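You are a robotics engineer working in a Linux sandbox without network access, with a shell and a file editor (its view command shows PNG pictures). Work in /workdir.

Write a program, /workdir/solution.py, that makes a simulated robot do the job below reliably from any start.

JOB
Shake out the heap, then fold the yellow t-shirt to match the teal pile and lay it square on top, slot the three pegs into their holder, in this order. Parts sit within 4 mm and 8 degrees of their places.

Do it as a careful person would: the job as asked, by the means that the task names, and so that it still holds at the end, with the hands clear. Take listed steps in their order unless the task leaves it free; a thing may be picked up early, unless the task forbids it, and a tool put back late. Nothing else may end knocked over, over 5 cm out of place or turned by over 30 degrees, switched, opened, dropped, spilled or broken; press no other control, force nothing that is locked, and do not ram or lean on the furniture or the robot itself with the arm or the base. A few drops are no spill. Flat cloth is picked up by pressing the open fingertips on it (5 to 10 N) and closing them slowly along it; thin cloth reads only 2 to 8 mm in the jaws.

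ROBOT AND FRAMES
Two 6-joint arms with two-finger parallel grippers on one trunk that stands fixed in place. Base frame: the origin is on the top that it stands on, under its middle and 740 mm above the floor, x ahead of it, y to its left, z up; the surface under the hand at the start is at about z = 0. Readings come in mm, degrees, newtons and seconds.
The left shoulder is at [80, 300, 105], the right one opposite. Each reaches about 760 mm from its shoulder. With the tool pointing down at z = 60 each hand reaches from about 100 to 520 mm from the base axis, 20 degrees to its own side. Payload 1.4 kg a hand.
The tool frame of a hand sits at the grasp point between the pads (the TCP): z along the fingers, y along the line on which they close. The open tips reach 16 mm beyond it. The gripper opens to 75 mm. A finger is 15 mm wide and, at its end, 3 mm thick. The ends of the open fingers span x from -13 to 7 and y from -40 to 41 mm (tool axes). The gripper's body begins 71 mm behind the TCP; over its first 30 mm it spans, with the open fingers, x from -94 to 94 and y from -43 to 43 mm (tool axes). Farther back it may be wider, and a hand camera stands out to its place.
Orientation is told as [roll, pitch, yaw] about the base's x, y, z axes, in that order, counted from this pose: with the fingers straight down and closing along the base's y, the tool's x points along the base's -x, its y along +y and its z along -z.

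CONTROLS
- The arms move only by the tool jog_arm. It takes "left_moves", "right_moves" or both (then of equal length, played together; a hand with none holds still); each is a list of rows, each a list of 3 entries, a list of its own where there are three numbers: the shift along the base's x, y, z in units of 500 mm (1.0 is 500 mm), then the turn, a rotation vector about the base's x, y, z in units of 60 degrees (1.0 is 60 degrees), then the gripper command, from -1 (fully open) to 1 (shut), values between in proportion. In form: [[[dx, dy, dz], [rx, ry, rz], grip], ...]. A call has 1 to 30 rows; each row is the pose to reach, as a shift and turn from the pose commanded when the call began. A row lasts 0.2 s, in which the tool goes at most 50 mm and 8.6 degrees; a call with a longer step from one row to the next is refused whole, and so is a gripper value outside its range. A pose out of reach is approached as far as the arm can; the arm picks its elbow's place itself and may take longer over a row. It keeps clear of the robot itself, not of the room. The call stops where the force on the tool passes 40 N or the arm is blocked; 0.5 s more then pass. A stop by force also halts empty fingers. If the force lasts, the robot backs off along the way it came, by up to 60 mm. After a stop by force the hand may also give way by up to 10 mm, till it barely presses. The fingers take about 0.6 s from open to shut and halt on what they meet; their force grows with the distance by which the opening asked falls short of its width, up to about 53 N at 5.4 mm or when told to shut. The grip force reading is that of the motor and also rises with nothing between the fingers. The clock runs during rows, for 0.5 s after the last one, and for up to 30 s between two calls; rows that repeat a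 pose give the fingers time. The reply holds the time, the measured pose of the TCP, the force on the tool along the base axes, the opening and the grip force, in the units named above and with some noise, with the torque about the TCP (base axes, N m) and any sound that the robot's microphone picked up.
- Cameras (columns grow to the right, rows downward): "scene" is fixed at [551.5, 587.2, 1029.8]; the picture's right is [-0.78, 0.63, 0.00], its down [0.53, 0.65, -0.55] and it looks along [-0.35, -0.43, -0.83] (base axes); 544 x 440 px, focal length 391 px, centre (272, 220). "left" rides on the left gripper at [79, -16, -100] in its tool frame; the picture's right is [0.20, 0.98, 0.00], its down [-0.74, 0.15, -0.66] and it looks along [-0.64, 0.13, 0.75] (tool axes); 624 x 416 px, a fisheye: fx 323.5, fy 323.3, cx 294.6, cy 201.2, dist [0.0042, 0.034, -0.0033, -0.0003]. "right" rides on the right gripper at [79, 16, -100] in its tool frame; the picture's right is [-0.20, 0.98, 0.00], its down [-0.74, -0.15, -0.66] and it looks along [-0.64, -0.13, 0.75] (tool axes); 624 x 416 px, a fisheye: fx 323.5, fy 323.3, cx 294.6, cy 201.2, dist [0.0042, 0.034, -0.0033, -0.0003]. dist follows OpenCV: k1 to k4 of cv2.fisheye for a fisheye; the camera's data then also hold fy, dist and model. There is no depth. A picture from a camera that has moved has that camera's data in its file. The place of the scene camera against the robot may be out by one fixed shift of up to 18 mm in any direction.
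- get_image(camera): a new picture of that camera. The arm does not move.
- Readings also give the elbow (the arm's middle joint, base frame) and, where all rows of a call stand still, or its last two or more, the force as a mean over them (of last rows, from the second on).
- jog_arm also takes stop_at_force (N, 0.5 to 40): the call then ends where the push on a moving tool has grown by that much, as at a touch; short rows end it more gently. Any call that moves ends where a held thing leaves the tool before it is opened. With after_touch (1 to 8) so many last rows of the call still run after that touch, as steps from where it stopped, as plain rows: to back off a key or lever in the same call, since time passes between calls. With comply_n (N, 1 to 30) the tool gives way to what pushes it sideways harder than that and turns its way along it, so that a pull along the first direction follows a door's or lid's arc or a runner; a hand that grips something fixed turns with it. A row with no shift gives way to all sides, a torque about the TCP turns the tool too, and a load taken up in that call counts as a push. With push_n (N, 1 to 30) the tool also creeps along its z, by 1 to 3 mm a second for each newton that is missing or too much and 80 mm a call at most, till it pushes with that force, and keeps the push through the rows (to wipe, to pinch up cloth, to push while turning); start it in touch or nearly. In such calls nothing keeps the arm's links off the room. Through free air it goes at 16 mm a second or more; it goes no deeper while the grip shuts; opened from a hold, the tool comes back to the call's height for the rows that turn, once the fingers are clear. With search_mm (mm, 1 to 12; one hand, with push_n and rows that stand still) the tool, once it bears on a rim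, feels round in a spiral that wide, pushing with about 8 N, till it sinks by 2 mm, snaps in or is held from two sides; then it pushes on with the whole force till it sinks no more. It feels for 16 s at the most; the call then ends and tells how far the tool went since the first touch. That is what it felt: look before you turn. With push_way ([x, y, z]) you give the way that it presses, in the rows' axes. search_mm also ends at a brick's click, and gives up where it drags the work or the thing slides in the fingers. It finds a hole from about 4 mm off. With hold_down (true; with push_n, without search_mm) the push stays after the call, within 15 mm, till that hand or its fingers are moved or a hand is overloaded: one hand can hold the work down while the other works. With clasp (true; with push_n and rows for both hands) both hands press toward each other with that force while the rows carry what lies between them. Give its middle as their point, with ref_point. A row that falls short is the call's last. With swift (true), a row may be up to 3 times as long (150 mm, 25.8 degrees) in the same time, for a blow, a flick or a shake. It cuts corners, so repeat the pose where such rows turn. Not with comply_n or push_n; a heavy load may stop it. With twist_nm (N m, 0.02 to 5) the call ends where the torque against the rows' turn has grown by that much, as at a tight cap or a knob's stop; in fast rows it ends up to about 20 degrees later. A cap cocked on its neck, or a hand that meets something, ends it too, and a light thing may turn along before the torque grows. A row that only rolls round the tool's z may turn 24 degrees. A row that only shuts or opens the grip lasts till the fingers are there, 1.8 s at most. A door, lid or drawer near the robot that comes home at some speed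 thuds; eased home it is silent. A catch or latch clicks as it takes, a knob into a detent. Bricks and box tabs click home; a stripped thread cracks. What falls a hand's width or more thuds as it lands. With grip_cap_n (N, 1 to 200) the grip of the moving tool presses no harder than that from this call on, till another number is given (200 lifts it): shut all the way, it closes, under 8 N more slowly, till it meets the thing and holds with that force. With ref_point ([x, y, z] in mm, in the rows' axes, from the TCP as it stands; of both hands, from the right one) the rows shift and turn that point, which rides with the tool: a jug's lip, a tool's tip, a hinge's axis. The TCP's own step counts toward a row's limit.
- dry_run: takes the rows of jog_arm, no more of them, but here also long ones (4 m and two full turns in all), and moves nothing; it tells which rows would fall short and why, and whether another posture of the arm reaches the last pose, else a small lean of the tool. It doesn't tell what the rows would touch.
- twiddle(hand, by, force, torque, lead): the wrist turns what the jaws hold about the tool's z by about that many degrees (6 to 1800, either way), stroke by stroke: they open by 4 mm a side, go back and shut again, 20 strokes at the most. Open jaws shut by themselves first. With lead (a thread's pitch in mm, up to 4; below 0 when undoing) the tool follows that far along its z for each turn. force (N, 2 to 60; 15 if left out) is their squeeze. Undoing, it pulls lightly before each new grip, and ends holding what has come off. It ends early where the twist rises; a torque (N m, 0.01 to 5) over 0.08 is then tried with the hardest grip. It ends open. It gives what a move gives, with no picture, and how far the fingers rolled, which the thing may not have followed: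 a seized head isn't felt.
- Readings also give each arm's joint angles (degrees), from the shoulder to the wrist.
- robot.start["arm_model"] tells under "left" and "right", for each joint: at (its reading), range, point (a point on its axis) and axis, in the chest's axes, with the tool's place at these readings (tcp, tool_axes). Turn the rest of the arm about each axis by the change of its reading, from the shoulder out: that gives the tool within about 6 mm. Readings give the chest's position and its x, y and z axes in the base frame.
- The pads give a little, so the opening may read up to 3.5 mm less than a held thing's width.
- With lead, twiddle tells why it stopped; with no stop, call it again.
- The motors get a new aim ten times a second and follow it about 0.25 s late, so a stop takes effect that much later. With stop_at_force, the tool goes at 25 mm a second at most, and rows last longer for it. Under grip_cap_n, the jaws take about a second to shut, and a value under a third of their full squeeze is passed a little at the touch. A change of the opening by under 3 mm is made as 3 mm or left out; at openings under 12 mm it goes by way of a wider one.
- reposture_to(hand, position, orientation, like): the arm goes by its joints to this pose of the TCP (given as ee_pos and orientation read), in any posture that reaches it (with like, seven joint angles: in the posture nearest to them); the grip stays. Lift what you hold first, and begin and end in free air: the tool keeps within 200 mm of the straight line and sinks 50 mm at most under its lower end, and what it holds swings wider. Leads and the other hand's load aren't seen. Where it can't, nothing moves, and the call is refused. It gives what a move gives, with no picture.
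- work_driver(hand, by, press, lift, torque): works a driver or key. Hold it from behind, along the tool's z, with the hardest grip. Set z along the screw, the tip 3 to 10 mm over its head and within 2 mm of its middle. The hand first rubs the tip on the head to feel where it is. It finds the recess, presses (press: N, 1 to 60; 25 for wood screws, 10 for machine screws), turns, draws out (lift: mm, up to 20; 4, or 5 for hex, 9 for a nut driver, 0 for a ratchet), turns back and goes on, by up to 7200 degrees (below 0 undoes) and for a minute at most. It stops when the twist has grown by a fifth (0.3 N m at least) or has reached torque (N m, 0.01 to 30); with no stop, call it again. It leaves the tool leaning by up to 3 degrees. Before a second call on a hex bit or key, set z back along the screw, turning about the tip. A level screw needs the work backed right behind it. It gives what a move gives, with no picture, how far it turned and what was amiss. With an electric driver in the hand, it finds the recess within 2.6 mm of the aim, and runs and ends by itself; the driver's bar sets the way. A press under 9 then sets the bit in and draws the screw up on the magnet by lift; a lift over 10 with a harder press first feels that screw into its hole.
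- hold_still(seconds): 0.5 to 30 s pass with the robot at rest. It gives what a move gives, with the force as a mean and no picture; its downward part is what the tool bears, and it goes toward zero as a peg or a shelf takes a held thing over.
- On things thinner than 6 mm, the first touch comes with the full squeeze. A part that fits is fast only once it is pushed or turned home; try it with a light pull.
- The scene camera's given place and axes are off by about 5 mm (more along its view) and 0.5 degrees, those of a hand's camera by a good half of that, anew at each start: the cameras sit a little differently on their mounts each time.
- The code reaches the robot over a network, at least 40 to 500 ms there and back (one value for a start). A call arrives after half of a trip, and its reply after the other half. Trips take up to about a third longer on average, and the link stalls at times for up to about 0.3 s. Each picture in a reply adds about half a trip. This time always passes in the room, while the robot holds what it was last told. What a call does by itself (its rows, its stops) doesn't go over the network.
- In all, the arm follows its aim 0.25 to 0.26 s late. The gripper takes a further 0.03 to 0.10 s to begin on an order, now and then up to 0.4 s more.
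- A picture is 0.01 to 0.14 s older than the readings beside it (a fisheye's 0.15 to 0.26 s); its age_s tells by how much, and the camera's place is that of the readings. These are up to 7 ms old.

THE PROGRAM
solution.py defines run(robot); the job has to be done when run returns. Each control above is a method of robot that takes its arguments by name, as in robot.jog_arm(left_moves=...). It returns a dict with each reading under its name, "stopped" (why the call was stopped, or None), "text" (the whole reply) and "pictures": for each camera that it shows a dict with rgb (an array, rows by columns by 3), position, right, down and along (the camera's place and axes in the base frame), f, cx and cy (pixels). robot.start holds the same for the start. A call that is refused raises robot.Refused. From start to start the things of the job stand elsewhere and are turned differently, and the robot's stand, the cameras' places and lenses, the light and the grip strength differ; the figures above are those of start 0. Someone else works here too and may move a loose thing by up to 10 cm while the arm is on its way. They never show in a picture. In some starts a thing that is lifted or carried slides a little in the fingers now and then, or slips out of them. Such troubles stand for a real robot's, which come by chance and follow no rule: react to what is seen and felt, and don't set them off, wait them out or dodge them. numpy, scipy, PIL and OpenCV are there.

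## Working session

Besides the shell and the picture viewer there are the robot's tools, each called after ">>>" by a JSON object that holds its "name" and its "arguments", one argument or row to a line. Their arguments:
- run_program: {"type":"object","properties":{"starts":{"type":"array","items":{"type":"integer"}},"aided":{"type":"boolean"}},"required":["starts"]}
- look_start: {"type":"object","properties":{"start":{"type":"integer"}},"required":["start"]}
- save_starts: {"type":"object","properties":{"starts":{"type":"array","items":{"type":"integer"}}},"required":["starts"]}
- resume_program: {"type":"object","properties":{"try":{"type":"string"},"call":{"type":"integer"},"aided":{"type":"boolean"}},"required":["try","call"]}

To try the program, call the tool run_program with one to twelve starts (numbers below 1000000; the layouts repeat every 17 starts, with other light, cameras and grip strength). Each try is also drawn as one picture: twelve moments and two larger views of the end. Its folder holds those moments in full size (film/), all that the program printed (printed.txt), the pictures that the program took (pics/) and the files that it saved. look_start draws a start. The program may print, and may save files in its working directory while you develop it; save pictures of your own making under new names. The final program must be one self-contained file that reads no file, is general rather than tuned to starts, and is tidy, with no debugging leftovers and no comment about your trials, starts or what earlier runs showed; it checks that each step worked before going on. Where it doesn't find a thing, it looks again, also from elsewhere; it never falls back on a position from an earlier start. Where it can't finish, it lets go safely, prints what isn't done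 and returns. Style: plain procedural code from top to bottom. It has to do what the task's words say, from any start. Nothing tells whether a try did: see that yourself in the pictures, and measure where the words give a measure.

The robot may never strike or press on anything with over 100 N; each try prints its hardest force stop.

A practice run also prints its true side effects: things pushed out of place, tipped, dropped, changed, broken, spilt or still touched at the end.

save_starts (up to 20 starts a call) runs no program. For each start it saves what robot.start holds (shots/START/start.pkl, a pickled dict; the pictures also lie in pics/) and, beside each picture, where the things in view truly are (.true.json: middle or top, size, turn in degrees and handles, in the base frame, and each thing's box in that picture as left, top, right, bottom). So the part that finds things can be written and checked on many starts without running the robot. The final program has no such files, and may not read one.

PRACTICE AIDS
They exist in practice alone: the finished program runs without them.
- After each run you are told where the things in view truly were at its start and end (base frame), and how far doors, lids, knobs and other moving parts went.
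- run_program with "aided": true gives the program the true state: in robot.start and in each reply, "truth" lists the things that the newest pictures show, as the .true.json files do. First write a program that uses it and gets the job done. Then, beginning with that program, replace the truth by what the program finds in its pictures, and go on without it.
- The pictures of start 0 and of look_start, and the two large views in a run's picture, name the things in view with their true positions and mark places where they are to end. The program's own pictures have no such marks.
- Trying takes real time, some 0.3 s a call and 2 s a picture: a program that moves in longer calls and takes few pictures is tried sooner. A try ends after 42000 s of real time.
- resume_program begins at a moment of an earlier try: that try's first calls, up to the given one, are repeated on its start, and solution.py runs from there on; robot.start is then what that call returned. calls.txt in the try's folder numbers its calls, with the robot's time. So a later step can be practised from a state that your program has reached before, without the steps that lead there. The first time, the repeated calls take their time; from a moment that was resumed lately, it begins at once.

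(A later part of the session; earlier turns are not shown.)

```bash
cd /workdir; cat src/d_shirt.py
```

```text
# ---------------------------------------------------------------- shaking out

SLEEVES, CUFF = 240, 325  # how far the spread sleeves end from the shirt's middle, and from its hem


def choose_lane(pile):
    """The shirt is laid out straight ahead, or askew by as much as keeps its sleeve off the things on the right."""
    picture = look_down("right", np.array([440, pile[1] + 90, 0]), 300)
    found = [points for colour in (green, red) for points in patches(picture, colour, (490, -300), (60, 250), 2, (10,))
             if len(points) > 120]
    state["skew"] = np.clip((np.concatenate(found + [[[0, -400]]])[:, 1].max() + 275) / 7.4, 0, 13)
    log('  skew', state['skew'], [f[:, 1].max() for f in found if len(f)])  #dbg


def lane(distance):
    """The point of the shirt's middle line that lies this far from the hem."""
    return np.array([V['hemx'], 1.5 * state["skew"]]) + distance * heading(state["skew"])


def reach(hand, p):
    return np.linalg.norm(p - BASE[hand])


def see_heap(centre):
    """The heap's footprint as the left hand sees it from above."""
    for height in (340, 400):
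        picture = look_down("left", at(centre, 0), height)
        points = footprint(picture, yellow, centre, 320, 1.5, (1, 6))
        if len(points) < 2000:
            raise Setback("the shirt is not where it was seen")
        centre = box_of(points)[0]
        u, v = project(picture, np.column_stack([points, np.ones(len(points))]))
        if v.min() > 6:
            break
    return points


def take_heap(points, corner_first):
    """Pinch the heap at the two points of its outline that lie farthest apart, or else at the corner nearest to
    the robot and the point farthest from that. What is out of reach is dragged nearer first."""
    for _ in range(4):
        if np.linalg.norm(np.subtract(*farthest_pair(points))) < 320:
            points = see_heap(box_of(points)[0])
        ends = farthest_pair(points)
        if corner_first:
            corner = tip_of(points, -AHEAD)
            ends = corner, max(ends, key=lambda p: np.linalg.norm(p - corner))
        ends = dict(zip(HANDS, sorted(ends, key=lambda p: -p[1])))
        spots = {h: spot(points, p, ends[OTHER[h]] - p, 27, -AHEAD) for h, p in ends.items()}
        far = max(HANDS, key=lambda h: reach(h, ends[h]))
        if reach(far, ends[far]) < 585:
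            return take(spots, above=160)
        hand = min(HANDS, key=lambda h: reach(h, ends[far]))
        take({hand: spots[far]}, above=160)
        (p, R), toward = pose(hand), unit(BASE[far] - ends[far])
        goal = p[:2] + toward * (reach(far, ends[far]) - 545)
        carry([{hand: (at(q, z), R)} for q, z in ((p, 22), (goal, 22), (goal, 12))])
        let_go({hand: -spots[far]["inward"] * 22})
        points = see_shirt()
    raise Setback("the shirt is out of reach")


def shake_and_lay():
    """Hang the shirt between the hands, pull it taut, shake it and draw it flat onto the table."""
    def hands(x, z):
        return {h: (np.array([x, 8 * state["skew"] + SIDE[h] * half, z]), tool(0)) for h in HANDS}

    care = (0.2, 1, 0.2)
    half = max(span() / 2, 125)
    carry([shifted(HANDS, UP * 130), hands(380, 430)], care)
    excess = 0
    while half < 240:
        before, step = span() / 2, min(35 if half < 180 else 25, 249 - half)
        half = before + step
        carry([hands(380, 430)], care)
        excess += max(0, half - span() / 2)
        half = span() / 2
        log('span', span(), 'tension', tension(), 'excess', excess)  #dbg
        if half - before < step * 0.6 or tension() > 7:
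            break
    half -= min(excess, 25) + 3
    jerk = np.array([60, 0, -40])
    play({h: [(p + jerk * k, R, 0) for k in (0, 1, 0, 1, 0)]
          for h, (p, R) in planned([hands(380, 430)], care)[-1].items()}, swift=True)
    carry([hands(222, 360)], care, rest=1)
    carry([hands(x, z) for x, z in ((247, 330), (318, 251), (434, 134), (520, 45), (548, 16))], care)
    let_go({h: np.array([6.0, SIDE[h] * 22]) for h in HANDS}, 24)


def hem_corner(points, hem, along, side):
    near = nearby(points, hem + side * 150 + along * 10, 50)
    return corner_of(np.vstack([near, hem + side * 130 + along * 30]), side, -along)


def find_hem(points, expected):
    """Middle of the hem, direction toward the collar, and how well the outline of the lower body fits there;
    a direction near the expected one counts for more."""
    s, t = np.mgrid[-28:124:4, -188:192:4]
    depth = np.minimum(s, 160 - abs(t))
    weight = np.where(depth > 8, 0.2 + (depth < 36), 0) - 1.0 * (depth < -8)
    weight *= 1 + 3 * np.exp(-np.hypot(s, 160 - abs(t)) / 40)
    centre, found = points.mean(0), []
    for along in map(heading, range(0, 360, 4)):
        fits = cv2.matchTemplate(np.float32(raster(points, centre, 340, 4, along)), np.float32(weight), cv2.TM_CCORR)
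        row, column = np.unravel_index(fits.argmax(), fits.shape)
        hem = centre + along * (4 * row + 28 - 340) + left_of(along) * (4 * column + 188 - 340)
        found.append((fits.max() / weight[weight > 0].sum() + 0.05 * (along @ expected > 0.94), hem, along))
    fit, hem, along = max(found, key=lambda f: f[0])
    left, right = [hem_corner(points, hem, along, side * left_of(along)) for side in (1, -1)]
    log('  hem', ((left + right) / 2).round(), angle(along).round(), angle(-left_of(left - right)).round(1), 'fit', round(float(fit), 2), 'width', np.linalg.norm(left - right).round(), 'length', ((points - hem) @ along).max().round())  #dbg
    return (left + right) / 2, -left_of(unit(left - right)), fit


def middle_line(points, hem, along):
    """Hem and direction of a shirt that lies at full length, by its two sides, and whether it lies flat."""
    s, t = (points - hem) @ along, (points - hem) @ left_of(along)
    levels = np.arange(30, 200, 20)
    sides = np.array([np.percentile(np.append(t[abs(s - level) < 6], 0), [0.5, 99.5]) for level in levels])
    slope, aside = np.polyfit(levels, sides.mean(1), 1)
    hem, along = hem + left_of(along) * aside, unit(along + left_of(along) * slope)
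    s, t = (points - hem) @ along, (points - hem) @ left_of(along)
    filled = 4 * ((abs(t) < 120) & (s > 200) & (s < 380)).sum() / (240 * 180)
    width = np.percentile(np.ptp(sides, axis=1), 30)
    log('  line', hem.round(), angle(along).round(1), 'width', width.round(), 'length', s.max().round(), 'filled', filled.round(2))  #dbg
    return hem, along, s.max() > 412 and filled > 0.97 and width > 292


def front_is_up(points, hem, along, flat):
    """The front collar shows at the top of a flat shirt whose front is up, or on the flap that has fallen over
    the back of one that does not lie at full length."""
    centre = hem + along * (((points - hem) @ along).max() - 85)
    picture = look_down("left", at(centre, 0), 260)
    score = neckline(picture, "left", centre, (50 if flat else 65, 50), along if flat else -along, 8)[0]
    log('  neckline', round(float(score), 2), 'flat', flat)  #dbg
    return (score > 1.1) == flat


def take_hem(points, hem, along, yaw, camera, slants=(0, 0)):
    """Pinch the hem at its corners, with the pair of hands facing `yaw`."""
    side = left_of(along) * np.sign(along @ heading(yaw))
    take({h: edge_spot(points, hem_corner(points, hem, along, SIDE[h] * side), -along, SIDE[h] * side,
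                       23 - slant / 2, 25, slant, camera) for h, slant in zip(HANDS, slants)})


def hoist(goal, yaw):
    """Stations that lift the shirt from the table to hang over a goal."""
    return [pair(midpoint() + (goal - midpoint()) * share, z, facing() + (yaw - facing()) * turned)
            for share, turned, z in ((0.03, 0, 120), (0.2, 0.2, 260), (0.5, 0.6, 390), (1, 1, 425))]


def lay_in_lane(points, hem, along, yaw):
    """Hang the shirt by its hem and draw it flat onto the table, hem toward the robot."""
    skew = state["skew"]
    take_hem(points, hem, along, yaw, None if abs(yaw) < 45 else -AHEAD)
    carry(hoist(lane(435), skew), rest=2)
    path = ((435, 370), (352, 300), (228, 195), (112, 90), (46, 32), (21, 10))
    carry([pair(lane(s), z, skew) for s, z in path], step=40)
    let_go({h: -26 * heading(skew - SIDE[h] * 11) for h in HANDS})


def lay_crosswise(points, hem, along, yaw):
    """Lay the shirt with its hem along the middle, where either hand reaches either corner."""
    take_hem(points, hem, along, yaw, heading(yaw + 90), (0, 20))
    path = ((380, 130, 410, 35), (360, 220, 340, 60), (325, 200, 230, 80), (310, 110, 90, 90), (310, 45, 12, 90))
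    carry(hoist(np.array([380, 60]), 10) + [pair((x, y), z, turned) for x, y, z, turned in path])
    let_go({h: np.array([-5 * SIDE[h], -26]) for h in HANDS})


def sleeve_tips(points, hem, along):
    s = (points - hem) @ along
    return {h: tip_of(points[(s > 265) & (s < 385)], SIDE[h] * left_of(along)) for h in HANDS}


def spread_sleeves(points, hem, along):
    """Lift both sleeves, pull them taut against each other and lay them down again."""
    outs = {h: SIDE[h] * left_of(along) for h in HANDS}
    take({h: spot(points, tip, -outs[h], V['rdepth'], -AHEAD) for h, tip in sleeve_tips(points, hem, along).items()}, 14)
    starts = {h: pose(h)[0][:2] for h in HANDS}
    pull = np.clip(SLEEVES - V['rdepth'] - span() / 2, 10, V['rpull'])
    places = {h: starts[h] + outs[h] * pull + along * (CUFF - (starts[h] - hem) @ along) / 2 for h in HANDS}
    axes = {h: follow(h, np.eye(3), outs[h] * V['rlean']) for h in HANDS}
    go(*planned([{h: (at(p[h], V['rlift']), axes[h]) for h in HANDS} for p in (starts, places)], ALONG_EDGE), step=30)
    excess = max(0, np.linalg.norm(places["left"] - places["right"]) - span()) / 2
    log('  spread', 'pull', pull.round(), 'excess', round(excess), 'span', span().round(), 'tension', tension().round())  #dbg
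    go({h: (at(pose(h)[0][:2] - outs[h] * excess, 9), pose(h)[1]) for h in HANDS}, step=24)
    let_go({h: outs[h] * V['rbrush'] for h in HANDS}, 20)


def shake_out():
    """Shake the shirt and lay it by its hem until it lies flat in the lane with its back up."""
    expected, front_up, shakes, lays, spreads = np.zeros(2), None, 0, 0, 0
    for _ in range(V['tries']):
        points = see_shirt()
        hem, along, fit = find_hem(points, expected)
        corners = [hem + side * 135 * left_of(along) for side in (1, -1)]
        yaws = [yaw for yaw, taken in ((angle(along), corners), (angle(-along), corners[::-1]))
                if abs(yaw) < 112 and all(150 < reach(h, p) < 590 for h, p in zip(HANDS, taken))]
        try:
            if fit < 0.95 or not yaws or not state["shaken"]:
                take_heap(points, shakes % 2 == 1)
                shakes, expected, front_up = shakes + 1, AHEAD, None
                shake_and_lay()
                state["shaken"] = True
                continue
            hem, along, flat = middle_line(points, hem, along)
            if flat or front_up is None:
                front_up = front_is_up(points, hem, along, flat)
            in_lane = np.linalg.norm(hem - lane(0)) < 70 and along @ heading(state["skew"]) > 0.975
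            if in_lane and not front_up and (flat or lays >= 2):
                sleeves = [abs((tip - hem) @ left_of(along)) for tip in sleeve_tips(points, hem, along).values()]
                log('  sleeves', np.round(sleeves))  #dbg
                if min(sleeves) > SLEEVES - 14 or spreads >= V['spreads']:
                    return hem, along
                spreads += 1
                spread_sleeves(points, hem, along)
                continue
            right_way = [yaw for yaw in yaws if (along @ heading(yaw) < 0) == front_up]
            if right_way:
                lay_in_lane(points, hem, along, right_way[0])
                expected, front_up, lays = heading(state["skew"]), False, lays + 1
            else:
                lay_crosswise(points, hem, along, yaws[0])
                expected, front_up = left_of(AHEAD), True
        except Setback as setback:
            print("Trying again, as", setback)
            log('SETBACK', setback)  #dbg
            put_down()
    raise Setback("the shirt does not come to lie flat")


# ---------------------------------------------------------------- folding

def mirrored(hand, line, out, z):
    """Where the cloth in a hand comes to lie when it is folded about the line through a point."""
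    p = pose(hand)[0][:2]
    return at(p - 2 * out * ((p - line) @ out), z)


def fold_side(points, hem, along, hand, widths):
    """Fold the side and sleeve that lie toward this hand onto the shirt's back, `widths` from its middle
    at the chest and at the hem. The other hand takes the hem's corner first and leans out of the way."""
    out, other = SIDE[hand] * left_of(along), OTHER[hand]
    park()
    take({other: edge_spot(points, hem_corner(points, hem, along, out), out, -along, V['sback'], V['hdepth'], V['sslant'], -AHEAD)})
    carry([{other: (pose(other)[0] + UP * 8, follow(other, np.eye(3), out * V['wait']))}])
    take({hand: spot(points, sleeve_tips(points, hem, along)[hand], -out, V['sdepth'], -AHEAD)}, 10)
    goals = {hand: mirrored(hand, hem + out * (widths[0] + V['in_top']), out, V['send'][hand == V['order'][1]]),
             other: mirrored(other, hem + out * (widths[1] + V['in_hem']), out, V['hend'])}
    fold(goals, out, V['rise'], V['trail'], V['brush'])


def edges(points, hem, along, hand):
    """How far the side toward this hand lies from the shirt's middle, at the chest and at the hem."""
    s, t = (points - hem) @ along, SIDE[hand] * (points - hem) @ left_of(along)
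    found = np.array([np.percentile(np.append(t[abs(s - level) < 35], 0), 99.5) for level in (325, 45)])
    log('  edges', hand, [round(np.percentile(np.append(t[abs(s - level) < 15], 0), 99.5)) for level in (20, 60, 130, 200, 270, 330, 385)])  #dbg
    return found


def fold_sides(hem, along, width):
    """Fold the shirt to a strip of this width that tapers toward the hem, so that the shoulders will cover that."""
    points = see_shirt()
    hem, along, _ = middle_line(points, *find_hem(points, along)[:2])
    widths = np.array([width, width - V['taper']]) / 2
    for hand in V['order']:
        fold_side(points, hem, along, hand, widths)
        points = sharpened(see_shirt(14), yellow, "right", 8)[0]
        if abs(edges(points, hem, along, hand) - widths).max() > V['serr']:
            raise Setback("a side of the shirt did not fold over as it should")
    edges(points, hem, along, V['order'][0])  #dbg
    return points, along


def fold_in_half(points, along, length):
    """Lay the shoulders over the hem, so that the shirt becomes this long."""
    left, s = left_of(along), points @ along
    end = points[s > s.max() - 90]
    take({h: edge_spot(points, corner_of(end, SIDE[h] * left, along), SIDE[h] * left, along,
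                       V['cback'], V['cdepth'], V['cslant'], -AHEAD) for h in HANDS}, 12, V['cslope'], least=V['cleast'])
    line = tip_of(points, along) - along * (length + V['loss'])
    sides = np.percentile(points[s < s.min() + 100] @ left, [1, 99])
    aside = V['centre'] * (sides.mean() - midpoint() @ left)
    log('  half', 'aside', aside.round(), 'span', span().round(), 'length', np.ptp(s).round())  #dbg
    goals = {h: mirrored(h, line, along, V['cend']) + at(left * (aside + SIDE[h] * V['ctaut']), 0) for h in HANDS}
    fold(goals, along, V['crise'], V['clean'], V['cbrush'], V['csweep'])
    points, picture = sharpened(see_shirt(30), yellow, "right", 16)
    box = box_of(points, along)
    log('  packet', box[0].round(), angle(box[1]).round(1), box[2].round(), box[3].round(), 'fill', (4 * len(points) / box[2] / box[3]).round(2), 'neck', neckline(picture, 'right', box[0] - box[1] * 45, (35, 40), -box[1], 28))  #dbg
    return points, box


# ---------------------------------------------------------------- the pile

PILE_TOP = 50
LONGEST, SHORTEST = 782, 166  # how far from their axes the arms reach with the shirt hanging from them


def see_pile():
    """Middle, axis, length and width of the teal pile."""
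    for radius in (200, 300):
        park((300, -400), radius)
        points = footprint(look("scene"), teal, (300, -400), 330, 2, (12, PILE_TOP))
        if len(points) > 6000:
            log('  pile scene', *[np.round(v, 2) for v in box_of(points)])  #dbg
            box = box_of(sharpened(points, teal, "right", PILE_TOP - 12)[0])
            log('  pile hand', box[0].round(), angle(box[1]).round(1), box[2].round(), box[3].round())  #dbg
            return box
    raise Setback("the teal pile is not in sight")


def within_reach(places):
    """The nearest places for both hands, as far apart as before, that the arms can take."""
    x, y = (places["right"] - at(BASE["right"], 0))[:2]
    shift = np.array([max(0, np.sqrt(max(0, SHORTEST ** 2 - y ** 2)) - x), 0, 0])
    x, y, z = places["left"] + shift - at(BASE["left"], 105)
    longest = 20 + np.sqrt((LONGEST - 20) ** 2 - z ** 2)
    shift[1] = max(0, -y - np.sqrt(longest ** 2 - x ** 2))
    return {h: p + shift for h, p in places.items()}


def out_of_the_way(hand):
    fly({hand: (np.array([330, SIDE[hand] * 150, 150]), tool(0))}, 150)


def stack(points, packet):
    """Lift the folded shirt by its fold and draw it onto the pile, collar first.

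    The left hand holds it from the side, so that it reaches the pile, and rolls with it.
    """
    middle, along, length, _ = packet
    left, end = left_of(along), points[(points - middle) @ along > length / 2 - 80]
    centre, axis = see_pile()[:2]
    take({"left": edge_spot(points, corner_of(end, left, along), left, along, *V['pleft'], -AHEAD)}, 26, V['pslope'][0], least=V['pleast'])
    sides = (along, -left) if V['pend_pinch'] else (-left, along)
    take({"right": edge_spot(points, corner_of(end, -left, along), *sides, *V['pright'], left if V['pend_pinch'] else -AHEAD)}, 26, V['pslope'][1], least=V['pleast'])
    starts = {h: pose(h)[0][:2] for h in HANDS}
    ends = {h: centre + axis * ((p - middle) @ along + V['pout']) + left_of(axis) * ((p - middle) @ left + SIDE[h] * V['ptaut'])
            for h, p in starts.items()}
    hang = length / 2 + (midpoint() - middle) @ along
    top, drag = PILE_TOP + hang + V['pclear'], V['pdrag']
    log('  stack', {h: (starts[h].round(), ends[h].round()) for h in HANDS}, 'span', span().round(), 'hang', round(hang))  #dbg

    def station(share, shift, z, roll, lean=75):
        """A share of the way to the pile, with the held end tipped up by so many degrees."""
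        places = within_reach({h: at(starts[h] + (ends[h] - starts[h]) * share + shift,
                                     z + V['psag'] * (h == "left") * share) for h in HANDS})
        swing = turn(UP, share * (angle(axis) - angle(along)))
        leans = {"left": -left * lean, "right": state["grip"]["right"]["inward"] * V['plean']}
        return {h: (places[h], follow(h, swing @ turn(at(left, 0), -roll * V['proll'][h == "right"]), leans[h])) for h in HANDS}

    lift = V['plift']
    carry([station(0, -along * 5, 50, 15, 40), station(0, -along * lift * .6, hang * 0.6, 55, 45), station(0, -along * lift, hang + 10, 85, 50),
           station(0.1, -along * lift * .6, PILE_TOP + hang + 20, 90, 55), station(0.7, -axis * 60, PILE_TOP + hang + 20, 90),
           station(1, -axis * (hang + drag), PILE_TOP + hang + 20, 90)], step=V['pcarry'], rest=2)
    for c in ('scene', 'right'): look(c)  #dbg
    lay = [station(1, -axis * back * (hang + drag), PILE_TOP + z * hang, roll) for back, z, roll in V['ppath']]
    carry([station(1, -axis * (hang + drag), top, 90)] + lay + [station(1, 0, PILE_TOP + V['pend'], 0)], floor=PILE_TOP - 25, step=V['pstep'])
    for c in ('scene', *HANDS): look(c)  #dbg
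    let_go({"left": -unit(pose("left")[1][:2, 2]) * V['pbrush']}, V['pgap'])
    if np.linalg.norm(pose("right")[0][:2] - ends["right"]) > 8:
        carry([{"right": (at(ends["right"], PILE_TOP + V['pend']), pose("right")[1])}], step=15)
    let_go({"right": -state["grip"]["right"]["inward"] * V['pbrush']}, V['pgap'])
    out_of_the_way("left")
    return centre, axis


def see_stack(centre, axis):
    park(centre, 200)
    points = footprint(look("scene"), yellow, centre, 300, 2, (PILE_TOP + 12,))
    points, picture = sharpened(points, yellow, "right", PILE_TOP + 14)
    s, t = (points - centre) @ axis, (points - centre) @ left_of(axis)
    box = box_of(points, axis)
    log('  STACK', 'near/far', s.min().round(), s.max().round(), 'right/left', t.min().round(), t.max().round(), 'turn', (angle(box[1]) - angle(axis)).round(), box[2].round(), box[3].round(), 'fill', (4 * len(points) / box[2] / box[3]).round(2), 'neck', neckline(picture, 'right', centre - axis * 45, (35, 40), -axis, PILE_TOP + 26))  #dbg
```

```bash
cd /workdir; cat src/e_pegs.py; cat src/z_dbg.py; cat src/job23.py; cat src/fake.py
```

```text
# ---------------------------------------------------------------- pegs and holder

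SLOTS = (30.0, 0.0, -30.0)  # places of the slots across the holder
SLOT_FLOOR, RAIL_TOP = 8, 16
GRIP_HEIGHT = 7.5  # of the fingertips over a held peg's underside, so that they stay above the rails
TABLE_END = 575  # beyond this x the cameras see the room


def greenness(view):
    r, g, b = view[..., 0], view[..., 1], view[..., 2]
    return (g - r - np.maximum(0, b - g + 8)) / (g + 30)


def redness(view):
    r, g, b = view[..., 0], view[..., 1], view[..., 2]
    return (r - g - 2.5 * np.maximum(0, g - b)) / (r + 30) - 0.12


def green(view, step):
    return (greenness(view) > 0.03) & (view[..., 2] - view[..., 0] < 0.8 * (view[..., 1] - view[..., 0]))


def green_block(view, step):
    """Green, with the slots between the holder's rails filled in."""
    return morph(green(view, step), cv2.MORPH_CLOSE, 30 / step)


def red(view, step):
    return (redness(view) > 0.08) & (view[..., 0] > 70)


def holder_shape(hit):
    """How far inside the holder's green parts each line of sight passes; `hit` gives its x and y at a height."""
    levels = [hit(z) for z in (SLOT_FLOOR, RAIL_TOP)]
    outline = np.max([np.minimum(47 - abs(x), 50 - abs(y)) for x, y in levels], 0)
    slots = [np.min([np.minimum(41 - abs(x), 7.8 - abs(y - slot)) for x, y in levels], 0) for slot in SLOTS]
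    return np.minimum(outline, -np.max(slots, 0))


def peg_shape(hit, layers=((0.5, 10), (3, 28), (8.5, 38), (14, 28), (16.5, 10))):
    """Likewise for a peg; each layer has a height and tells how far the tapered end reaches there."""
    levels = [(hit(z), length) for z, length in layers]
    return np.max([np.minimum(np.minimum(38 + x, length - x), 6 - abs(y)) for (x, y), length in levels], 0)


def slotted_peg_shape(hit):
    return peg_shape(hit, ((6.5, 36), (8.5, 38), (14, 28), (16.5, 10)))


def fit(picture, colour, shape, guess, half, doubt):
    """Pose of a thing, near a guess, at which its shape covers the pixels of its colour best, and the misfit.

    `doubt` tells how far the guess may be off: shifts and turns along the thing's own axes.
    """
    p, R = guess
    local = grid((0, 0), half, 1)
    points = p + np.dstack([local, np.full(local.shape[:2], 10)]) @ R.T
    view = sample(picture, points)
    strength = colour(view)
    dim = view.max(-1) < 0.42 * np.percentile(view.max(-1), 70)
    glare = (view.min(-1) > 215) | ((view.min(-1) > 150) & (redness(view) > -0.1))
    hidden = (dim & (strength < 0.1)) | glare | (red(view, 1) & (colour is greenness))
    clear = ~morph(hidden, cv2.MORPH_DILATE, 3)
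    target = np.clip(0.4 + 5 * strength, 0, 1)
    eye, doubt = np.array(picture["position"], float), np.array(doubt, float)

    def moved(change):
        return p + R @ (change * doubt)[:3], R @ cv2.Rodrigues(np.radians((change * doubt)[3:]))[0]

    def misfit(change, blur, used):
        q, S = moved(change)
        origin, sight = (eye - q) @ S, (points[used] - eye) @ S
        inside = shape(lambda z: (origin[:2] + sight[:, :2] * (z - origin[2]) / sight[:, 2:]).T)
        wrong = 0.5 + 0.5 * np.tanh(inside / blur) - target[used]
        return np.concatenate([np.tanh(1.5 * wrong) * blur / 1.5, change * 2.5])

    change = np.zeros(6)
    for blur, skip in ((5, 3), (2, 2), (0.8, 1)):
        used = clear & (np.indices(clear.shape) % skip == 0).all(0)
        found = least_squares(misfit, change, args=(blur, used), max_nfev=12)
        change = found.x
    state['fit'] = view, target, clear, np.arctanh(misfit(change, 0.8, np.ones(clear.shape, bool))[:-6].reshape(clear.shape) * 1.5 / .8) / 1.5 + target  #dbg
    return moved(change), (abs(found.fun) > 0.38).sum() / max(1, target[used].sum())


def combined(a, b):
    """Pose b, given in the frame of pose a."""
    return a[0] + a[1] @ b[0], a[1] @ b[1]


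def inverse(a):
    return -a[1].T @ a[0], a[1].T


def level(p, yaw):
    return at(p, SLOT_FLOOR), turn(UP, yaw)


def holder_in(picture, guess=None):
    """The holder's pose in a hand's picture, or None."""
    guesses = [guess] if guess else []
    for points in patches(picture, green_block, np.array(picture["position"]) + [80, 0, 0], 300, 2, (12,)):
        centre, axis, length, width = box_of(points)
        if 60 < min(length, width) and max(length, width) < 135:
            guesses += [(at(centre, 0), turn(UP, angle(axis) + extra)) for extra in (0, 90, -90)]
    for start in guesses:
        if start[1][0, 0] > -0.1:
            holder, misfit = fit(picture, greenness, holder_shape, start, 64, (10, 10, 10, 3, 3, 6))
            log('  holder', show(holder), 'misfit', round(misfit, 3))  #dbg
            stayed = start is guess and np.linalg.norm(holder[0] - guess[0]) < 8
            if misfit < (0.42 if stayed else 0.2):
                return holder
    return None


def pegs_in(picture, centre, half):
    """Rough poses of the pegs in a picture, by their near ends, since glare may bleach the far ones."""
    found = []
    for points in patches(picture, red, centre, half, 1, (20,)):
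        middle, axis, length, width = box_of(points)
        if width > length:
            axis, length, width = left_of(axis) * np.sign(-axis[1]), width, length
        log('  red', middle.round(), round(angle(axis)), round(length), round(width))  #dbg
        if 16 < length < 110 and width < 36 and middle[0] - axis[0] * length / 2 < TABLE_END - 15:
            found.append(level(middle + axis * (40 - length / 2), angle(axis)))
    return found


def seat(holder, slot):
    return combined(holder, (np.array([0, slot, SLOT_FLOOR]), np.eye(3)))


def peg_in_slot(picture, holder, slot):
    """The pose of the peg that covers a slot, if one does, and whether it lies flat in it."""
    place = seat(holder, slot)
    top = place[0] + np.dstack([grid((-15, 0), (18, 5), 1), np.full((37, 11), 14)]) @ place[1].T
    if red(sample(picture, top), 1).mean() < 0.4:
        return None, False
    peg, misfit = fit(picture, redness, slotted_peg_shape, place, (50, 14), (5, 5, 0.3, 0.2, 0.3, 5))
    off = combined(inverse(place), peg)
    aside = abs(off[0][1]) + 38 * abs(off[1][1, 0])
    log('  seated', slot, show(off), 'aside', aside.round(1), 'misfit', round(misfit, 3))  #dbg
    return peg, misfit < 0.25 and abs(off[0][0]) < 6 and aside < V['aside']


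def upright(places, yaw):
    """Tool axes with which the right hand reaches these places, its jaws level and closing across `yaw`."""
    return plan({"right": (np.array(places), tool(yaw))}, SAME_SLOPE)[0]["right"]


def find_holder():
    """Roughly where the scene camera shows the holder."""
    for radius in (200, 320):
        park((450, -380), radius)
        for points in patches(look("scene"), green_block, (400, -200), (200, 560), 2, (12,)):
            if all(75 < size < 160 for size in box_of(points)[2:]):
                return box_of(points)[0]
    raise Setback("the peg holder is not in sight")


def survey_pegs():
    """The holder, its empty slots and the pegs that are not yet in it, seen from aside and above."""
    for shift in ((-70, -90), (-70, -170), (-60, 110), (-70, -280)):
        place = at(state["holder"] + shift, 105)
        fly({"right": (place, upright([place], 0))}, 105, 0)
        picture = look("right")
        holder = holder_in(picture)
        if not holder:
            state["holder"] = find_holder()
            continue
        state["holder"] = holder[0][:2]
        slots = {slot: peg_in_slot(picture, holder, slot) for slot in SLOTS}
        covering = [peg for peg, _ in slots.values() if peg]
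        loose = [peg for peg in pegs_in(picture, place, 280)
                 if all(abs(combined(inverse(other), peg)[0][:2] / (60, 14)).max() > 1 for other in covering)]
        loose += [peg for peg, seated in slots.values() if peg and not seated]
        if loose or len(covering) == len(SLOTS):
            return holder, [slot for slot, (peg, _) in slots.items() if not peg], loose
    raise Setback("the holder or a peg is not in sight")


def touch_down():
    """Lower the right hand till it bears on something; gives its height."""
    for _ in range(4):
        z = pose("right")[0][2]
        go(shifted(["right"], 0), rest=6, push_n=V['tpush'], push_way=[0, 0, -1])
        if z - pose("right")[0][2] < 4:
            break
    return pose("right")[0][2]


def holds_peg():
    return state["opening"]["right"] == 0 and reading("right", "grip_width") > 8


def pick_peg(peg, holder, heights):
    """Take a peg by its middle, at the first of these heights over the ground that works; gives its pose in the hand."""
    hand = "right"
    for _ in range(4):
        R = upright([at(peg[0], 8), at(peg[0], 50), at(holder[0], 50)], angle(peg[1][:, 0]))
        fly({hand: (at(peg[0], 55) + 8 * peg[1][:, 0], R)}, 70, 32)
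        picture, before = look(hand), peg
        guesses = [peg] + sorted(pegs_in(picture, peg[0], 130), key=lambda other: np.linalg.norm(other[0] - peg[0]))[:1]
        peg, misfit = min((fit(picture, redness, peg_shape, guess, (55, 16), (8, 5, 1, 0.3, 0.5, 8)) for guess in guesses),
                          key=lambda found: found[1])
        log('  peg', show(peg), 'misfit', round(misfit, 3), 'was', show(before))  #dbg
        if misfit > 0.6:
            raise Setback("the peg is not where it was seen")
        if np.linalg.norm((peg[0] - before[0])[:2]) < 20:
            break
    R = turn(UP, angle(peg[1][:, 0]) - angle(before[1][:, 0])) @ R
    go({hand: (at(peg[0], 36), R)}, rest=1)
    go({hand: (at(peg[0], 14 + sag(R)), R)}, step=24)
    ground = touch_down()
    for height in heights:
        goal = at(peg[0], ground + height), R
        for _ in range(3):
            go({hand: goal}, opening=32)
            if np.linalg.norm((pose(hand)[0] - goal[0]) * (0.5, 0.5, 1)) < 1.3:
                break
        go(shifted([hand], 0), opening=0, rest=3)
        p, axes = pose(hand)
        log('  ground', round(ground, 1), 'delta', round(p[2] - ground, 1))  #dbg
        if holds_peg():
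            return combined(inverse((p, axes)), (at(p, ground), axes_from(np.cross(axes[:, 1], UP), -axes[:, 2])))
        go(shifted([hand], 0), opening=32, rest=2)
    raise Setback("the fingers missed the peg")


def see_held_peg(grasp, holder, slot, height=None):
    """The newest estimates of the peg's pose in the hand and of the holder's pose, from the hand's camera.

    `height` tells how far the peg is over the floor of the slot, if that is known.
    """
    picture = look("right")
    if not holds_peg():
        raise Setback("the peg slipped from the fingers")
    holder = holder_in(picture, holder)
    if not holder:
        raise Setback("the holder is not where it was seen")
    p, R = combined(pose("right"), grasp)
    if height:
        eye = np.array(picture["position"], float)
        p = eye + (p - eye) * (seat(holder, slot)[0][2] + height - eye[2]) / (p[2] - eye[2])
    peg, misfit = fit(picture, redness, peg_shape, (p, R), (55, 14), (6, 3, 0.2, 0.1, 0.3, 0.2))
    grasp = combined(inverse(pose("right")), peg)
    log('  held', height, *map(np.round, peg_offset(grasp, holder, slot), (1, 1)), 'misfit', round(misfit, 3), 'grasp', grasp[0].round(1))  #dbg
    return grasp, holder


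def peg_offset(grasp, holder, slot):
    """The held peg's shift and turn from its seat."""
    p, R = combined(inverse(seat(holder, slot)), combined(pose("right"), grasp))
    return p, angle(R[:, 0])


def insert_peg(grasp, holder, slot):
    """Set the peg on the rail beside its slot, where the camera shows its offset without parallax. Then set it
    over the slot and rub it sideways under a light push, again and again till it drops in."""
    hand, lengthwise, sideways = "right", holder[1][:, 0], holder[1][:, 1]

    def over_slot(aside, z):
        """The tapered end leads in by itself, so the peg is set a little toward it."""
        (p, R), (off, twist) = pose(hand), peg_offset(grasp, holder, slot)
        return {hand: (at(p + lengthwise * (V['bias'] - off[0]) + sideways * (aside - off[1]), z), turn(UP, -twist) @ R)}

    p, R = pose(hand)
    clear = max(p[2], SLOT_FLOOR + GRIP_HEIGHT + sag(R)) + 27
    go({hand: (at(p, clear), R)}, step=20)
    for _ in range(4):
        go(over_slot(7, clear), step=30)
        grasp, holder = see_held_peg(grasp, holder, slot)
        lengthwise, sideways = holder[1][:, 0], holder[1][:, 1]
        if np.linalg.norm(over_slot(7, clear)[hand][0] - pose(hand)[0]) < 6:
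            break
    go(over_slot(7, pose(hand)[0][2] - np.clip(peg_offset(grasp, holder, slot)[0][2] - 10, 8, 20)), step=12)
    rim = touch_down()
    for _ in range(10):
        grasp, holder = see_held_peg(grasp, holder, slot, RAIL_TOP - SLOT_FLOOR)
        go(shifted([hand], UP * 8), over_slot(6, rim + 8), step=5)
        go(over_slot(0, rim + 6), over_slot(0, rim + 1), step=5)
        touch_down()
        log('  PECK sank', round(rim - pose(hand)[0][2], 1), 'at', peg_offset(grasp, holder, slot)[0].round(1))  #dbg
        if rim - pose(hand)[0][2] < 4 and V['rub']:
            grasp, holder = see_held_peg(grasp, holder, slot, RAIL_TOP - SLOT_FLOOR)
            rub = -sideways * np.sign(peg_offset(grasp, holder, slot)[0][1]) * V['rub']
            go(shifted([hand], rub), shifted([hand], 0), step=3, wait=2, push_n=V['ipush'], push_way=[0, 0, -1])
            log('  RUB sank', round(rim - pose(hand)[0][2], 1), 'at', peg_offset(grasp, holder, slot)[0].round(1))  #dbg
        if rim - pose(hand)[0][2] > 4:
            go(shifted([hand], -lengthwise * (peg_offset(grasp, holder, slot)[0][0] + 2)), rest=1)
            look(hand)  #dbg
            return release_peg()
    raise Setback("the peg does not go into its slot")


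def release_peg():
    go(shifted(["right"], 0), opening=26, rest=2)
    go(shifted(["right"], -pose("right")[1][:, 2] * 45), step=20)


def set_down(place):
    """Lay the held peg down; one that is held on its side is rolled upright."""
    hand = "right"
    p, R = pose(hand)
    rolled = turn(np.cross(R[:, 1], UP), -62 if reading(hand, "grip_width") > 14.5 else 0) @ R
    go({hand: (at(p, 60), R)}, {hand: (at(place, 60), R)}, {hand: (at(place, 60), rolled)}, step=30)
    go({hand: (at(place, 22), rolled)}, step=20)
    touch_down()
    release_peg()


def slot_pegs():
    """Put the loose pegs into the empty slots until all three are seen to sit in them.

    A peg that lies on the holder or on its side is first laid down properly beside the holder.
    """
    state["holder"] = find_holder()
    for _ in range(V['prounds']):
        holder, empty, loose = survey_pegs()
        if not loose:
            return
        peg, *others = sorted(loose, key=lambda other: np.linalg.norm(other[0] - holder[0]))
        on_holder = abs(combined(inverse(holder), peg)[0][:2]).max() < 52
        free = next(p for p in (holder[0] + holder[1] @ [-25, y, 0] for y in range(100, 500, 50))
                    if all(np.linalg.norm(other[0] - p) > 48 for other in others))
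        try:
            grasp = pick_peg(peg, holder, (1.5,) if on_holder else (GRIP_HEIGHT, 1.5))
            if np.linalg.norm(grasp[0]) < 4.5 or reading("right", "grip_width") > 14.5 or not empty:
                set_down(free)
            else:
                insert_peg(grasp, holder, max(empty, key=lambda s: np.linalg.norm(seat(holder, s)[0] - peg[0])))
        except Setback as setback:
            print("Trying again, as", setback)
            log('SETBACK', setback)  #dbg
            if holds_peg():
                set_down(free)
            else:
                release_peg()
    raise Setback("not all pegs are in the holder")
import time, pickle, inspect
V = {}
def log(*a):
    with open('log.txt', 'a') as f: print(*a, file=f)
def where():
    names = [f.function for f in inspect.stack(0)[2:]]
    names = names[:names.index('run')] if 'run' in names else names
    names = [n for n in names if n not in ('g', 'play', 'follow', 'look', 'job', '<dictcomp>', '<listcomp>')]
    return '.'.join(names[::-1][:3]) or 'job'
def note(rows):
    r = state['readings']; state['n'] += 1
    extra = [l for l in r['text'].split('\n') if not l.startswith(('time_s', 'left_', 'right_', 'chest', 'stop')) and 'allow a turn' not in l]
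    log('#%d' % state['n'], where(), 't', r['time_s'], 'wall %.0f' % (time.time() - state['t0']), r['stopped'] or '', extra or '')
    for h in rows:
        log('   ', h, pose(h)[0].round(1), 'err', (pose(h)[0] - rows[h][-1][0]).round(), r[h + '_orientation'], 'F', r[h + '_wrist_force'], 'w', r[h + '_grip_width'])
def keep(c, r, p):
    state['n'] += 1; tag = where()
    state['log'].append((tag, c, dict({k: v for k, v in state['readings'].items() if k not in ('pictures', 'text')}, n=state['n'], truth=r.get('truth'), errors=dict(state['errors']), raw={k: v for k, v in r['pictures'][c].items() if k != 'rgb'}), p))
    cv2.imwrite('v%03d_%s_%s.jpg' % (state['n'], tag, c), np.asarray(p['rgb'])[:, :, ::-1], [1, 90])
    if 'truth' in r and V.get('pegs'):
        log('  TRUTH #%d' % state['n'], *[(t['name'][:5], t['centre'], t['yaw'], t['tilt']) for t in r['truth'] if 'red' in t['name'] or 'holder' in t['name'] or 'laundry' in t['name'] and c == 'scene'])
    if 'truth' in r and c == 'scene':
        state['truth'] = r['truth']
        for t in r['truth']:
            if 'yellow' in t['name']: log('  TRUTH #%d' % state['n'], {k: np.round(v, 2).tolist() for k, v in t.items() if k not in ('name', 'box')})
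            elif 'teal' in t['name'] and t['centre'][2] > 30: log('  TRUTH pile', t['centre'], t['yaw'])
def dump():
    L = [(t, c, r, dict(p, rgb=cv2.imencode('.png', np.asarray(p['rgb']))[1])) for t, c, r, p in state['log']]
    pickle.dump(L, open('log.pkl', 'wb'))
def begin(robot):
    state.update(robot=robot, readings=robot.start, opening={h: 75 for h in HANDS}, grip={}, t0=time.time(), n=0, log=[], truth=robot.start.get('truth'))
    state.update(shaken=False, errors={name: usual for name, (usual, _) in ERRORS.items()}); state['mount'] = {h: camera_mount(h) for h in HANDS}
def truth(name): return [t for t in state['truth'] if name in t['name']]
def which(robot):
    k = robot.start['pictures']['scene']['position']
    return min(IDS, key=lambda i: np.linalg.norm(np.subtract(IDS[i], k)))
def trace(st, wishes, cost):
    if not V.get('trace'): return
    q = {h: joints(h, *st[h]) for h in st}
    log('    plan', where(), '%.2f' % cost, *['%s p%s q%s x%s z%s s%.0f ex%.0f' % (h[0], st[h][0].round().astype(int), q[h].round().astype(int), st[h][1][:, 0].round(1), st[h][1][:, 2].round(1), strain(h, q[h][None], balls(OTHER[h], q[OTHER[h]]) if len(q) > 1 else None, 0)[0], np.degrees(np.arccos(np.clip(st[h][1][:, 0] @ wishes[h][1][:, 0], -1, 1))) if wishes else 0) for h in st])
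def show(P): return '%s %s' % (P[0].round(1), Rot.from_matrix(P[1]).as_euler('xyz', degrees=True).round(1))
def job():
    pile = see_pile()
    choose_lane(pile[0])
    try:
        hem, along = shake_out()
        calibrate(hem, along)
        points, along = fold_sides(hem, along, V['width'])
        points, packet = fold_in_half(points, along, V['length'])
        see_stack(*stack(points, packet))
    except Setback as e:
        log('STOPPED', e); print('STOPPED', e); look('scene'); put_down(); park()
    if V['pegs']: slot_pegs()
def run(robot):
    begin(robot); V.update(VAR[which(robot)]); log(V)
    try: job()
    except Setback as e: log('STOPPED', e); print('STOPPED', e); look('scene')
    finally: dump()
DEF = dict(trace=0, pics=0, pegs=0, tries=6, hemx=152, order=('left', 'right'),
    views=((30, 110, 190, -70), (30, -110, 210, 70), (380, 110, 190, 70), (380, -110, 190, -70), (200, 0, 330, 0), (60, 0, 230, 0)),
    spreads=1, rdepth=20, rpull=35, rlean=30, rlift=45, rbrush=26,
    width=178, taper=16, sdepth=22, sback=30, hdepth=22, sslant=0, wait=35, in_top=7, in_hem=7, send=(14, 19), hend=15, rise=.75, lift=10, round=1, fstep=34, trail=40, brush=22, serr=70,
    length=220, cslant=35, cback=14, cdepth=27, cslope=12, cleast=2, crise=.75, cend=24, loss=6, clean=20, csweep=180, cbrush=28, ctaut=3, centre=.5,
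    pleft=(32, 24, 0), pend_pinch=1, pright=(26, 30, 0), pslope=(35, 12), proll=(1, 0), pleast=3, pout=0, ptaut=2, pclear=0, pdrag=15, psag=4, plean=10, pcarry=30, plift=50,
    ppath=((.82, .88, 80), (.52, .63, 60), (.22, .32, 30), (.05, .14, 8)), pend=17, pstep=26, pbrush=36, pgap=18,
    tpush=7, aside=6, bias=3, rub=16, ipush=4, prounds=7)
VAR = {i: dict(DEF) for i in IDS}
import pickle, json, numpy as np, sys, os, cv2, time
from scipy.spatial.transform import Rotation as Rot
sys.path.insert(0,'/workdir/dev'); import cam
class Refused(Exception): pass
def sym(pts,x0,y0): return np.array([(x0+s,y0+t) for t,s in pts]+[(x0+s,y0-t) for t,s in pts[::-1]],float)
FLAT=[(160,0),(160,262),(205,258),(242,338),(135,395),(55,428),(0,410)]
def rect(c,yaw,l,w):
    u=np.array([np.cos(np.radians(yaw)),np.sin(np.radians(yaw))]); v=np.array([-u[1],u[0]])
    return np.array([np.array(c[:2])+u*a*l/2+v*b*w/2 for a,b in((1,1),(1,-1),(-1,-1),(-1,1))])
class Fake:
    Refused=Refused
    def __init__(s,i,ns):
        s.ns=ns; s.start=pickle.load(open(f'/workdir/shots/{i}/start.pkl','rb'))
        s.T=s.start['truth']=json.load(open(f'/workdir/shots/{i}/pics/000_scene.true.json'))['things']
        s.r=dict(s.start); s.r['text']=''; s.bad=[]; s.stage='heap'; s.drag=np.zeros(2); s.hook(); s.shut=False; s.gap=[]
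        t=[t for t in s.T if 'teal' in t['name']][0]; s.pile=np.array(t['centre'][:2]); s.yaw=t['yaw']-90
        s.mount={}
        for h in('left','right'):
            p,R=s.pose(h); c=s.start['pictures'][h]; s.mount[h]={k:R.T@(np.array(c[k])-(p if k=='position' else 0)) for k in('position','right','down','along')}
        dice=np.random.default_rng(i); s.err={k:u+dice.normal(size=len(u))*sd for k,(u,sd) in ns['ERRORS'].items()}
    def pose(s,h): return np.array(s.r[h+'_ee_pos']),Rot.from_euler('xyz',s.r[h+'_orientation'],degrees=True).as_matrix()@np.diag([-1.,1,-1])
    def shirt(s):
        V=s.ns['V']; sk=s.ns['state'].get('skew',0); y=8*sk; k=s.stage
        if k=='heap': return np.array([t for t in s.T if 'yellow' in t['name']][0]['corners'])[:,:2]+s.drag,0,2
        if k=='s1': return sym([(158,0),(158,250),(200,240),(245,315)],240,y),0,2
        if k=='cross': return sym(FLAT,0,0)@np.array([[0,1],[-1,0]])+[310,24],0,2
        y=0; hx=V.get('hemx',160); P=sym(FLAT,0,0); T=lambda P: P@s.ns['turn'](s.ns['UP'],sk)[:2,:2].T+s.ns['lane'](0)
        if k=='flat':
            if not hasattr(s,'spread'): P[:,1]=np.clip(P[:,1],-205,205)
            return T(P),0,2
        sg=1 if V.get('order',['left'])[0]=='left' else -1; P[:,1]=y+sg*np.minimum(sg*(P[:,1]-y),94)
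        if k=='f1': return T(P),0,3
        P[:,1]=np.clip(P[:,1],y-94,y+94)
        if k=='f2': return T(P),0,3
        if k=='half': return T(rect((80,0),0,220,178)),0,5
        return rect(s.pile,s.yaw,226,188),52,0
    def hook(s):
        import inspect
        def wrap(name,after):
            f=s.ns[name]
            def g(*a,**k):
                r=f(*a,**k); after([x.function for x in inspect.stack(0)]); return r
            s.ns[name]=g
        def lg(names):
            if 'take' in names or 'spread_sleeves' in names: s.spread=1; return
            if 'take_heap' in names: s.drag=s.drag+s.ns['pose'](list(s.ns['state']['grip'])[-1])[0][:2]-list(s.ns['state']['grip'].values())[-1]['p']
            for n,k in dict(shake_and_lay='s1',lay_crosswise='cross',lay_in_lane='flat',fold_side='f2' if s.stage=='f1' else 'f1',fold_in_half='half',stack='on').items():
                if n in names: s.stage=k
        wrap('let_go',lg)
        s.ns['neckline']=lambda *a: (0 if s.stage!='s1' or s.ns['V']['A'] else 3,None)
    def jog_arm(s,swift=False,**kw):
        r=dict(s.r); n=0; TIP=s.ns['TIP']; tr={}
        for h in('left','right'):
            v=kw.get(h+'_moves'); p0,R0=s.pose(h); tr[h]=[(p0+R0@TIP,R0)]*30
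            if not v: continue
            assert 1<=len(v)<=30 and n in(0,len(v)); n=len(v); pl,Rl=p0,R0
            for j,(d,w,g) in enumerate(v):
                p=p0+np.array(d)*500; R=Rot.from_rotvec(np.array(w)*60,degrees=True).as_matrix()@R0
                k=3 if swift else 1
                assert np.linalg.norm(p-pl)<=50*k and np.degrees(Rot.from_matrix(R@Rl.T).magnitude())<=8.6*k,(h,p,pl,np.degrees(Rot.from_matrix(R@Rl.T).magnitude()))
                q=s.ns['joints'](h,p+R@TIP,R)
                if (q<[-148,-88,24,-88,-88,-118]).any() or (q>[173,118,175,88,88,118]).any() or min(q[2]-127,q[2]+.35*q[3]-150)>0: s.bad.append((r['time_s'],h,p.round().tolist(),q.round().tolist()))
                if h=='right' and kw.get('push_n') and g<0 and (s.stage in('half','on')) and 'push_board' in [x.function for x in __import__('inspect').stack(0)]:
                    d=(p[:2]-s.pile)[1]
                    if abs(d)<114: s.pile=s.pile+[0,d-np.sign(d)*114]
                pl,Rl=p,R; tr[h][j]=(p+R@TIP,R)
            r[h+'_ee_pos']=p.round(2).tolist(); r[h+'_orientation']=Rot.from_matrix(R@np.diag([-1.,1,-1])).as_euler('xyz',degrees=True).round(2).tolist()
            r[h+'_grip_width']=max(3.9,(1-g)*37.5)
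        B=[s.ns['balls'](h,np.array([s.ns['joints'](h,*a) for a in tr[h][:n]])) for h in('left','right')]; RAD=s.ns['RADII']
        g=s.ns['gap'](*B).min(); pole=min((np.linalg.norm(b[...,:2],axis=-1)-RAD).min() for b in B); low=min((b[:,:-1,2]-RAD[:-1]).min() for b in B)
        if g<28 or pole<48 or low<2: s.gap.append((r['time_s'],round(g),round(pole),round(low)))
        shut=min(r['left_grip_width'],r['right_grip_width'])<4
        s.shut=shut
        r['time_s']=round(r['time_s']+n*.2+.7,1); s.r=r
        return r
    def get_image(s,camera):
        c={k:(np.array(v) if isinstance(v,list) else v) for k,v in s.start['pictures'][camera].items()}
        if camera!='scene':
            p,R=s.pose(camera)
            for k,v in s.mount[camera].items(): c[k]=R@v+(p if k=='position' else 0)
        n=s.ns; read=dict(c); eye=np.array(c['position'],float); eff=np.eye(6)
        if camera!='scene': eff=np.vstack([n['twists'](camera,p+R@n['TIP'],R,eye),np.kron(np.eye(2),R.T)])
        tw=s.err[camera]@eff; c=dict(c,position=eye+tw[:3],**{k:n['turn_by'](tw[3:])@c[k] for k in('right','down','along')})
        im=np.zeros_like(c['rgb']); im[:]=(150,105,70); P,z,lay=s.shirt()
        def draw(P,z,col):
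            Q=np.concatenate([np.linspace(a,b,30) for a,b in zip(P,np.roll(P,-1,0))])
            cv2.fillPoly(im,[np.clip(cam.project(c,np.c_[Q,np.full(len(Q),z)]),-2e3,2e3).astype(np.int32)],col)
        if z==0:
            for k in(2,6,12,18,24)[:lay]: draw(P,k,(235,190,60))
        for k in(8,20,30,40,50): draw(rect(s.pile,s.yaw,225,185),k,(70,160,165))
        t=[t for t in s.T if 'holder' in t['name']][0]; draw(rect(t['centre'],t['yaw'],94,100),16,(70,130,90))
        if z: draw(P,z+10,(235,190,60))
        c=dict(read,rgb=im); s.r=dict(s.r,time_s=round(s.r['time_s']+.4,1))
        return {'pictures':{camera:c},'truth':s.T}
    def report(s):
        n=s.ns; tool=n['tool']; out=[]
        uses=[((490,220,3),tool(0)),((490,-20,12),tool(0,(10,-10))),((180,-140,3),tool(0)),((550,75,3),tool(-35,(20,-15))),((165,75,20),tool(-145,(15,-15))),((320,70,3),tool(0,(0,-35))),((345,-420,66),tool(10,(25,-70)))]
        for h in('left','right'):
            for p,R in uses:
                p=np.array(p,float)
                if h=='right':
                    M=np.diag([1,-1,1]); p=M@p; R=M@R@M
                    if p[1]>400: p,R=np.array([370,-560,66.]),tool(-90)
                out.append((s.err[h]-n['state']['errors'][h])[:7]@n['twists'](h,p,R,p)[:,:3])
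        print('calibration errors',' '.join(str(o.round().astype(int)) for o in out)); s.out=np.array(out)
    def hold_still(s,seconds): return s.r
if __name__=='__main__':
    import warnings; warnings.simplefilter('ignore')
    os.makedirs('/tmp/fk',exist_ok=True); os.chdir('/tmp/fk'); os.system('rm -f *.jpg')
    for i in sys.argv[1:]:
        ns={}; exec(compile(open('/workdir/solution.py').read(),'/workdir/solution.py','exec'),ns); t=time.time()
        open('log.txt','w'); f=Fake(int(i),ns); ns['V']['A']=int(i)%17 in (0,2,3,5,6,7,9,10,11,14); ns['run'](f); f.report(); print('END',i,f.r['time_s'],'cpu %.0f'%(time.time()-t),'bad',list({b[0]:b for b in f.bad}.values())[:12],'gap',f.gap,flush=True); os.system('grep -E "SETBACK|STOP" log.txt|head -3')
```

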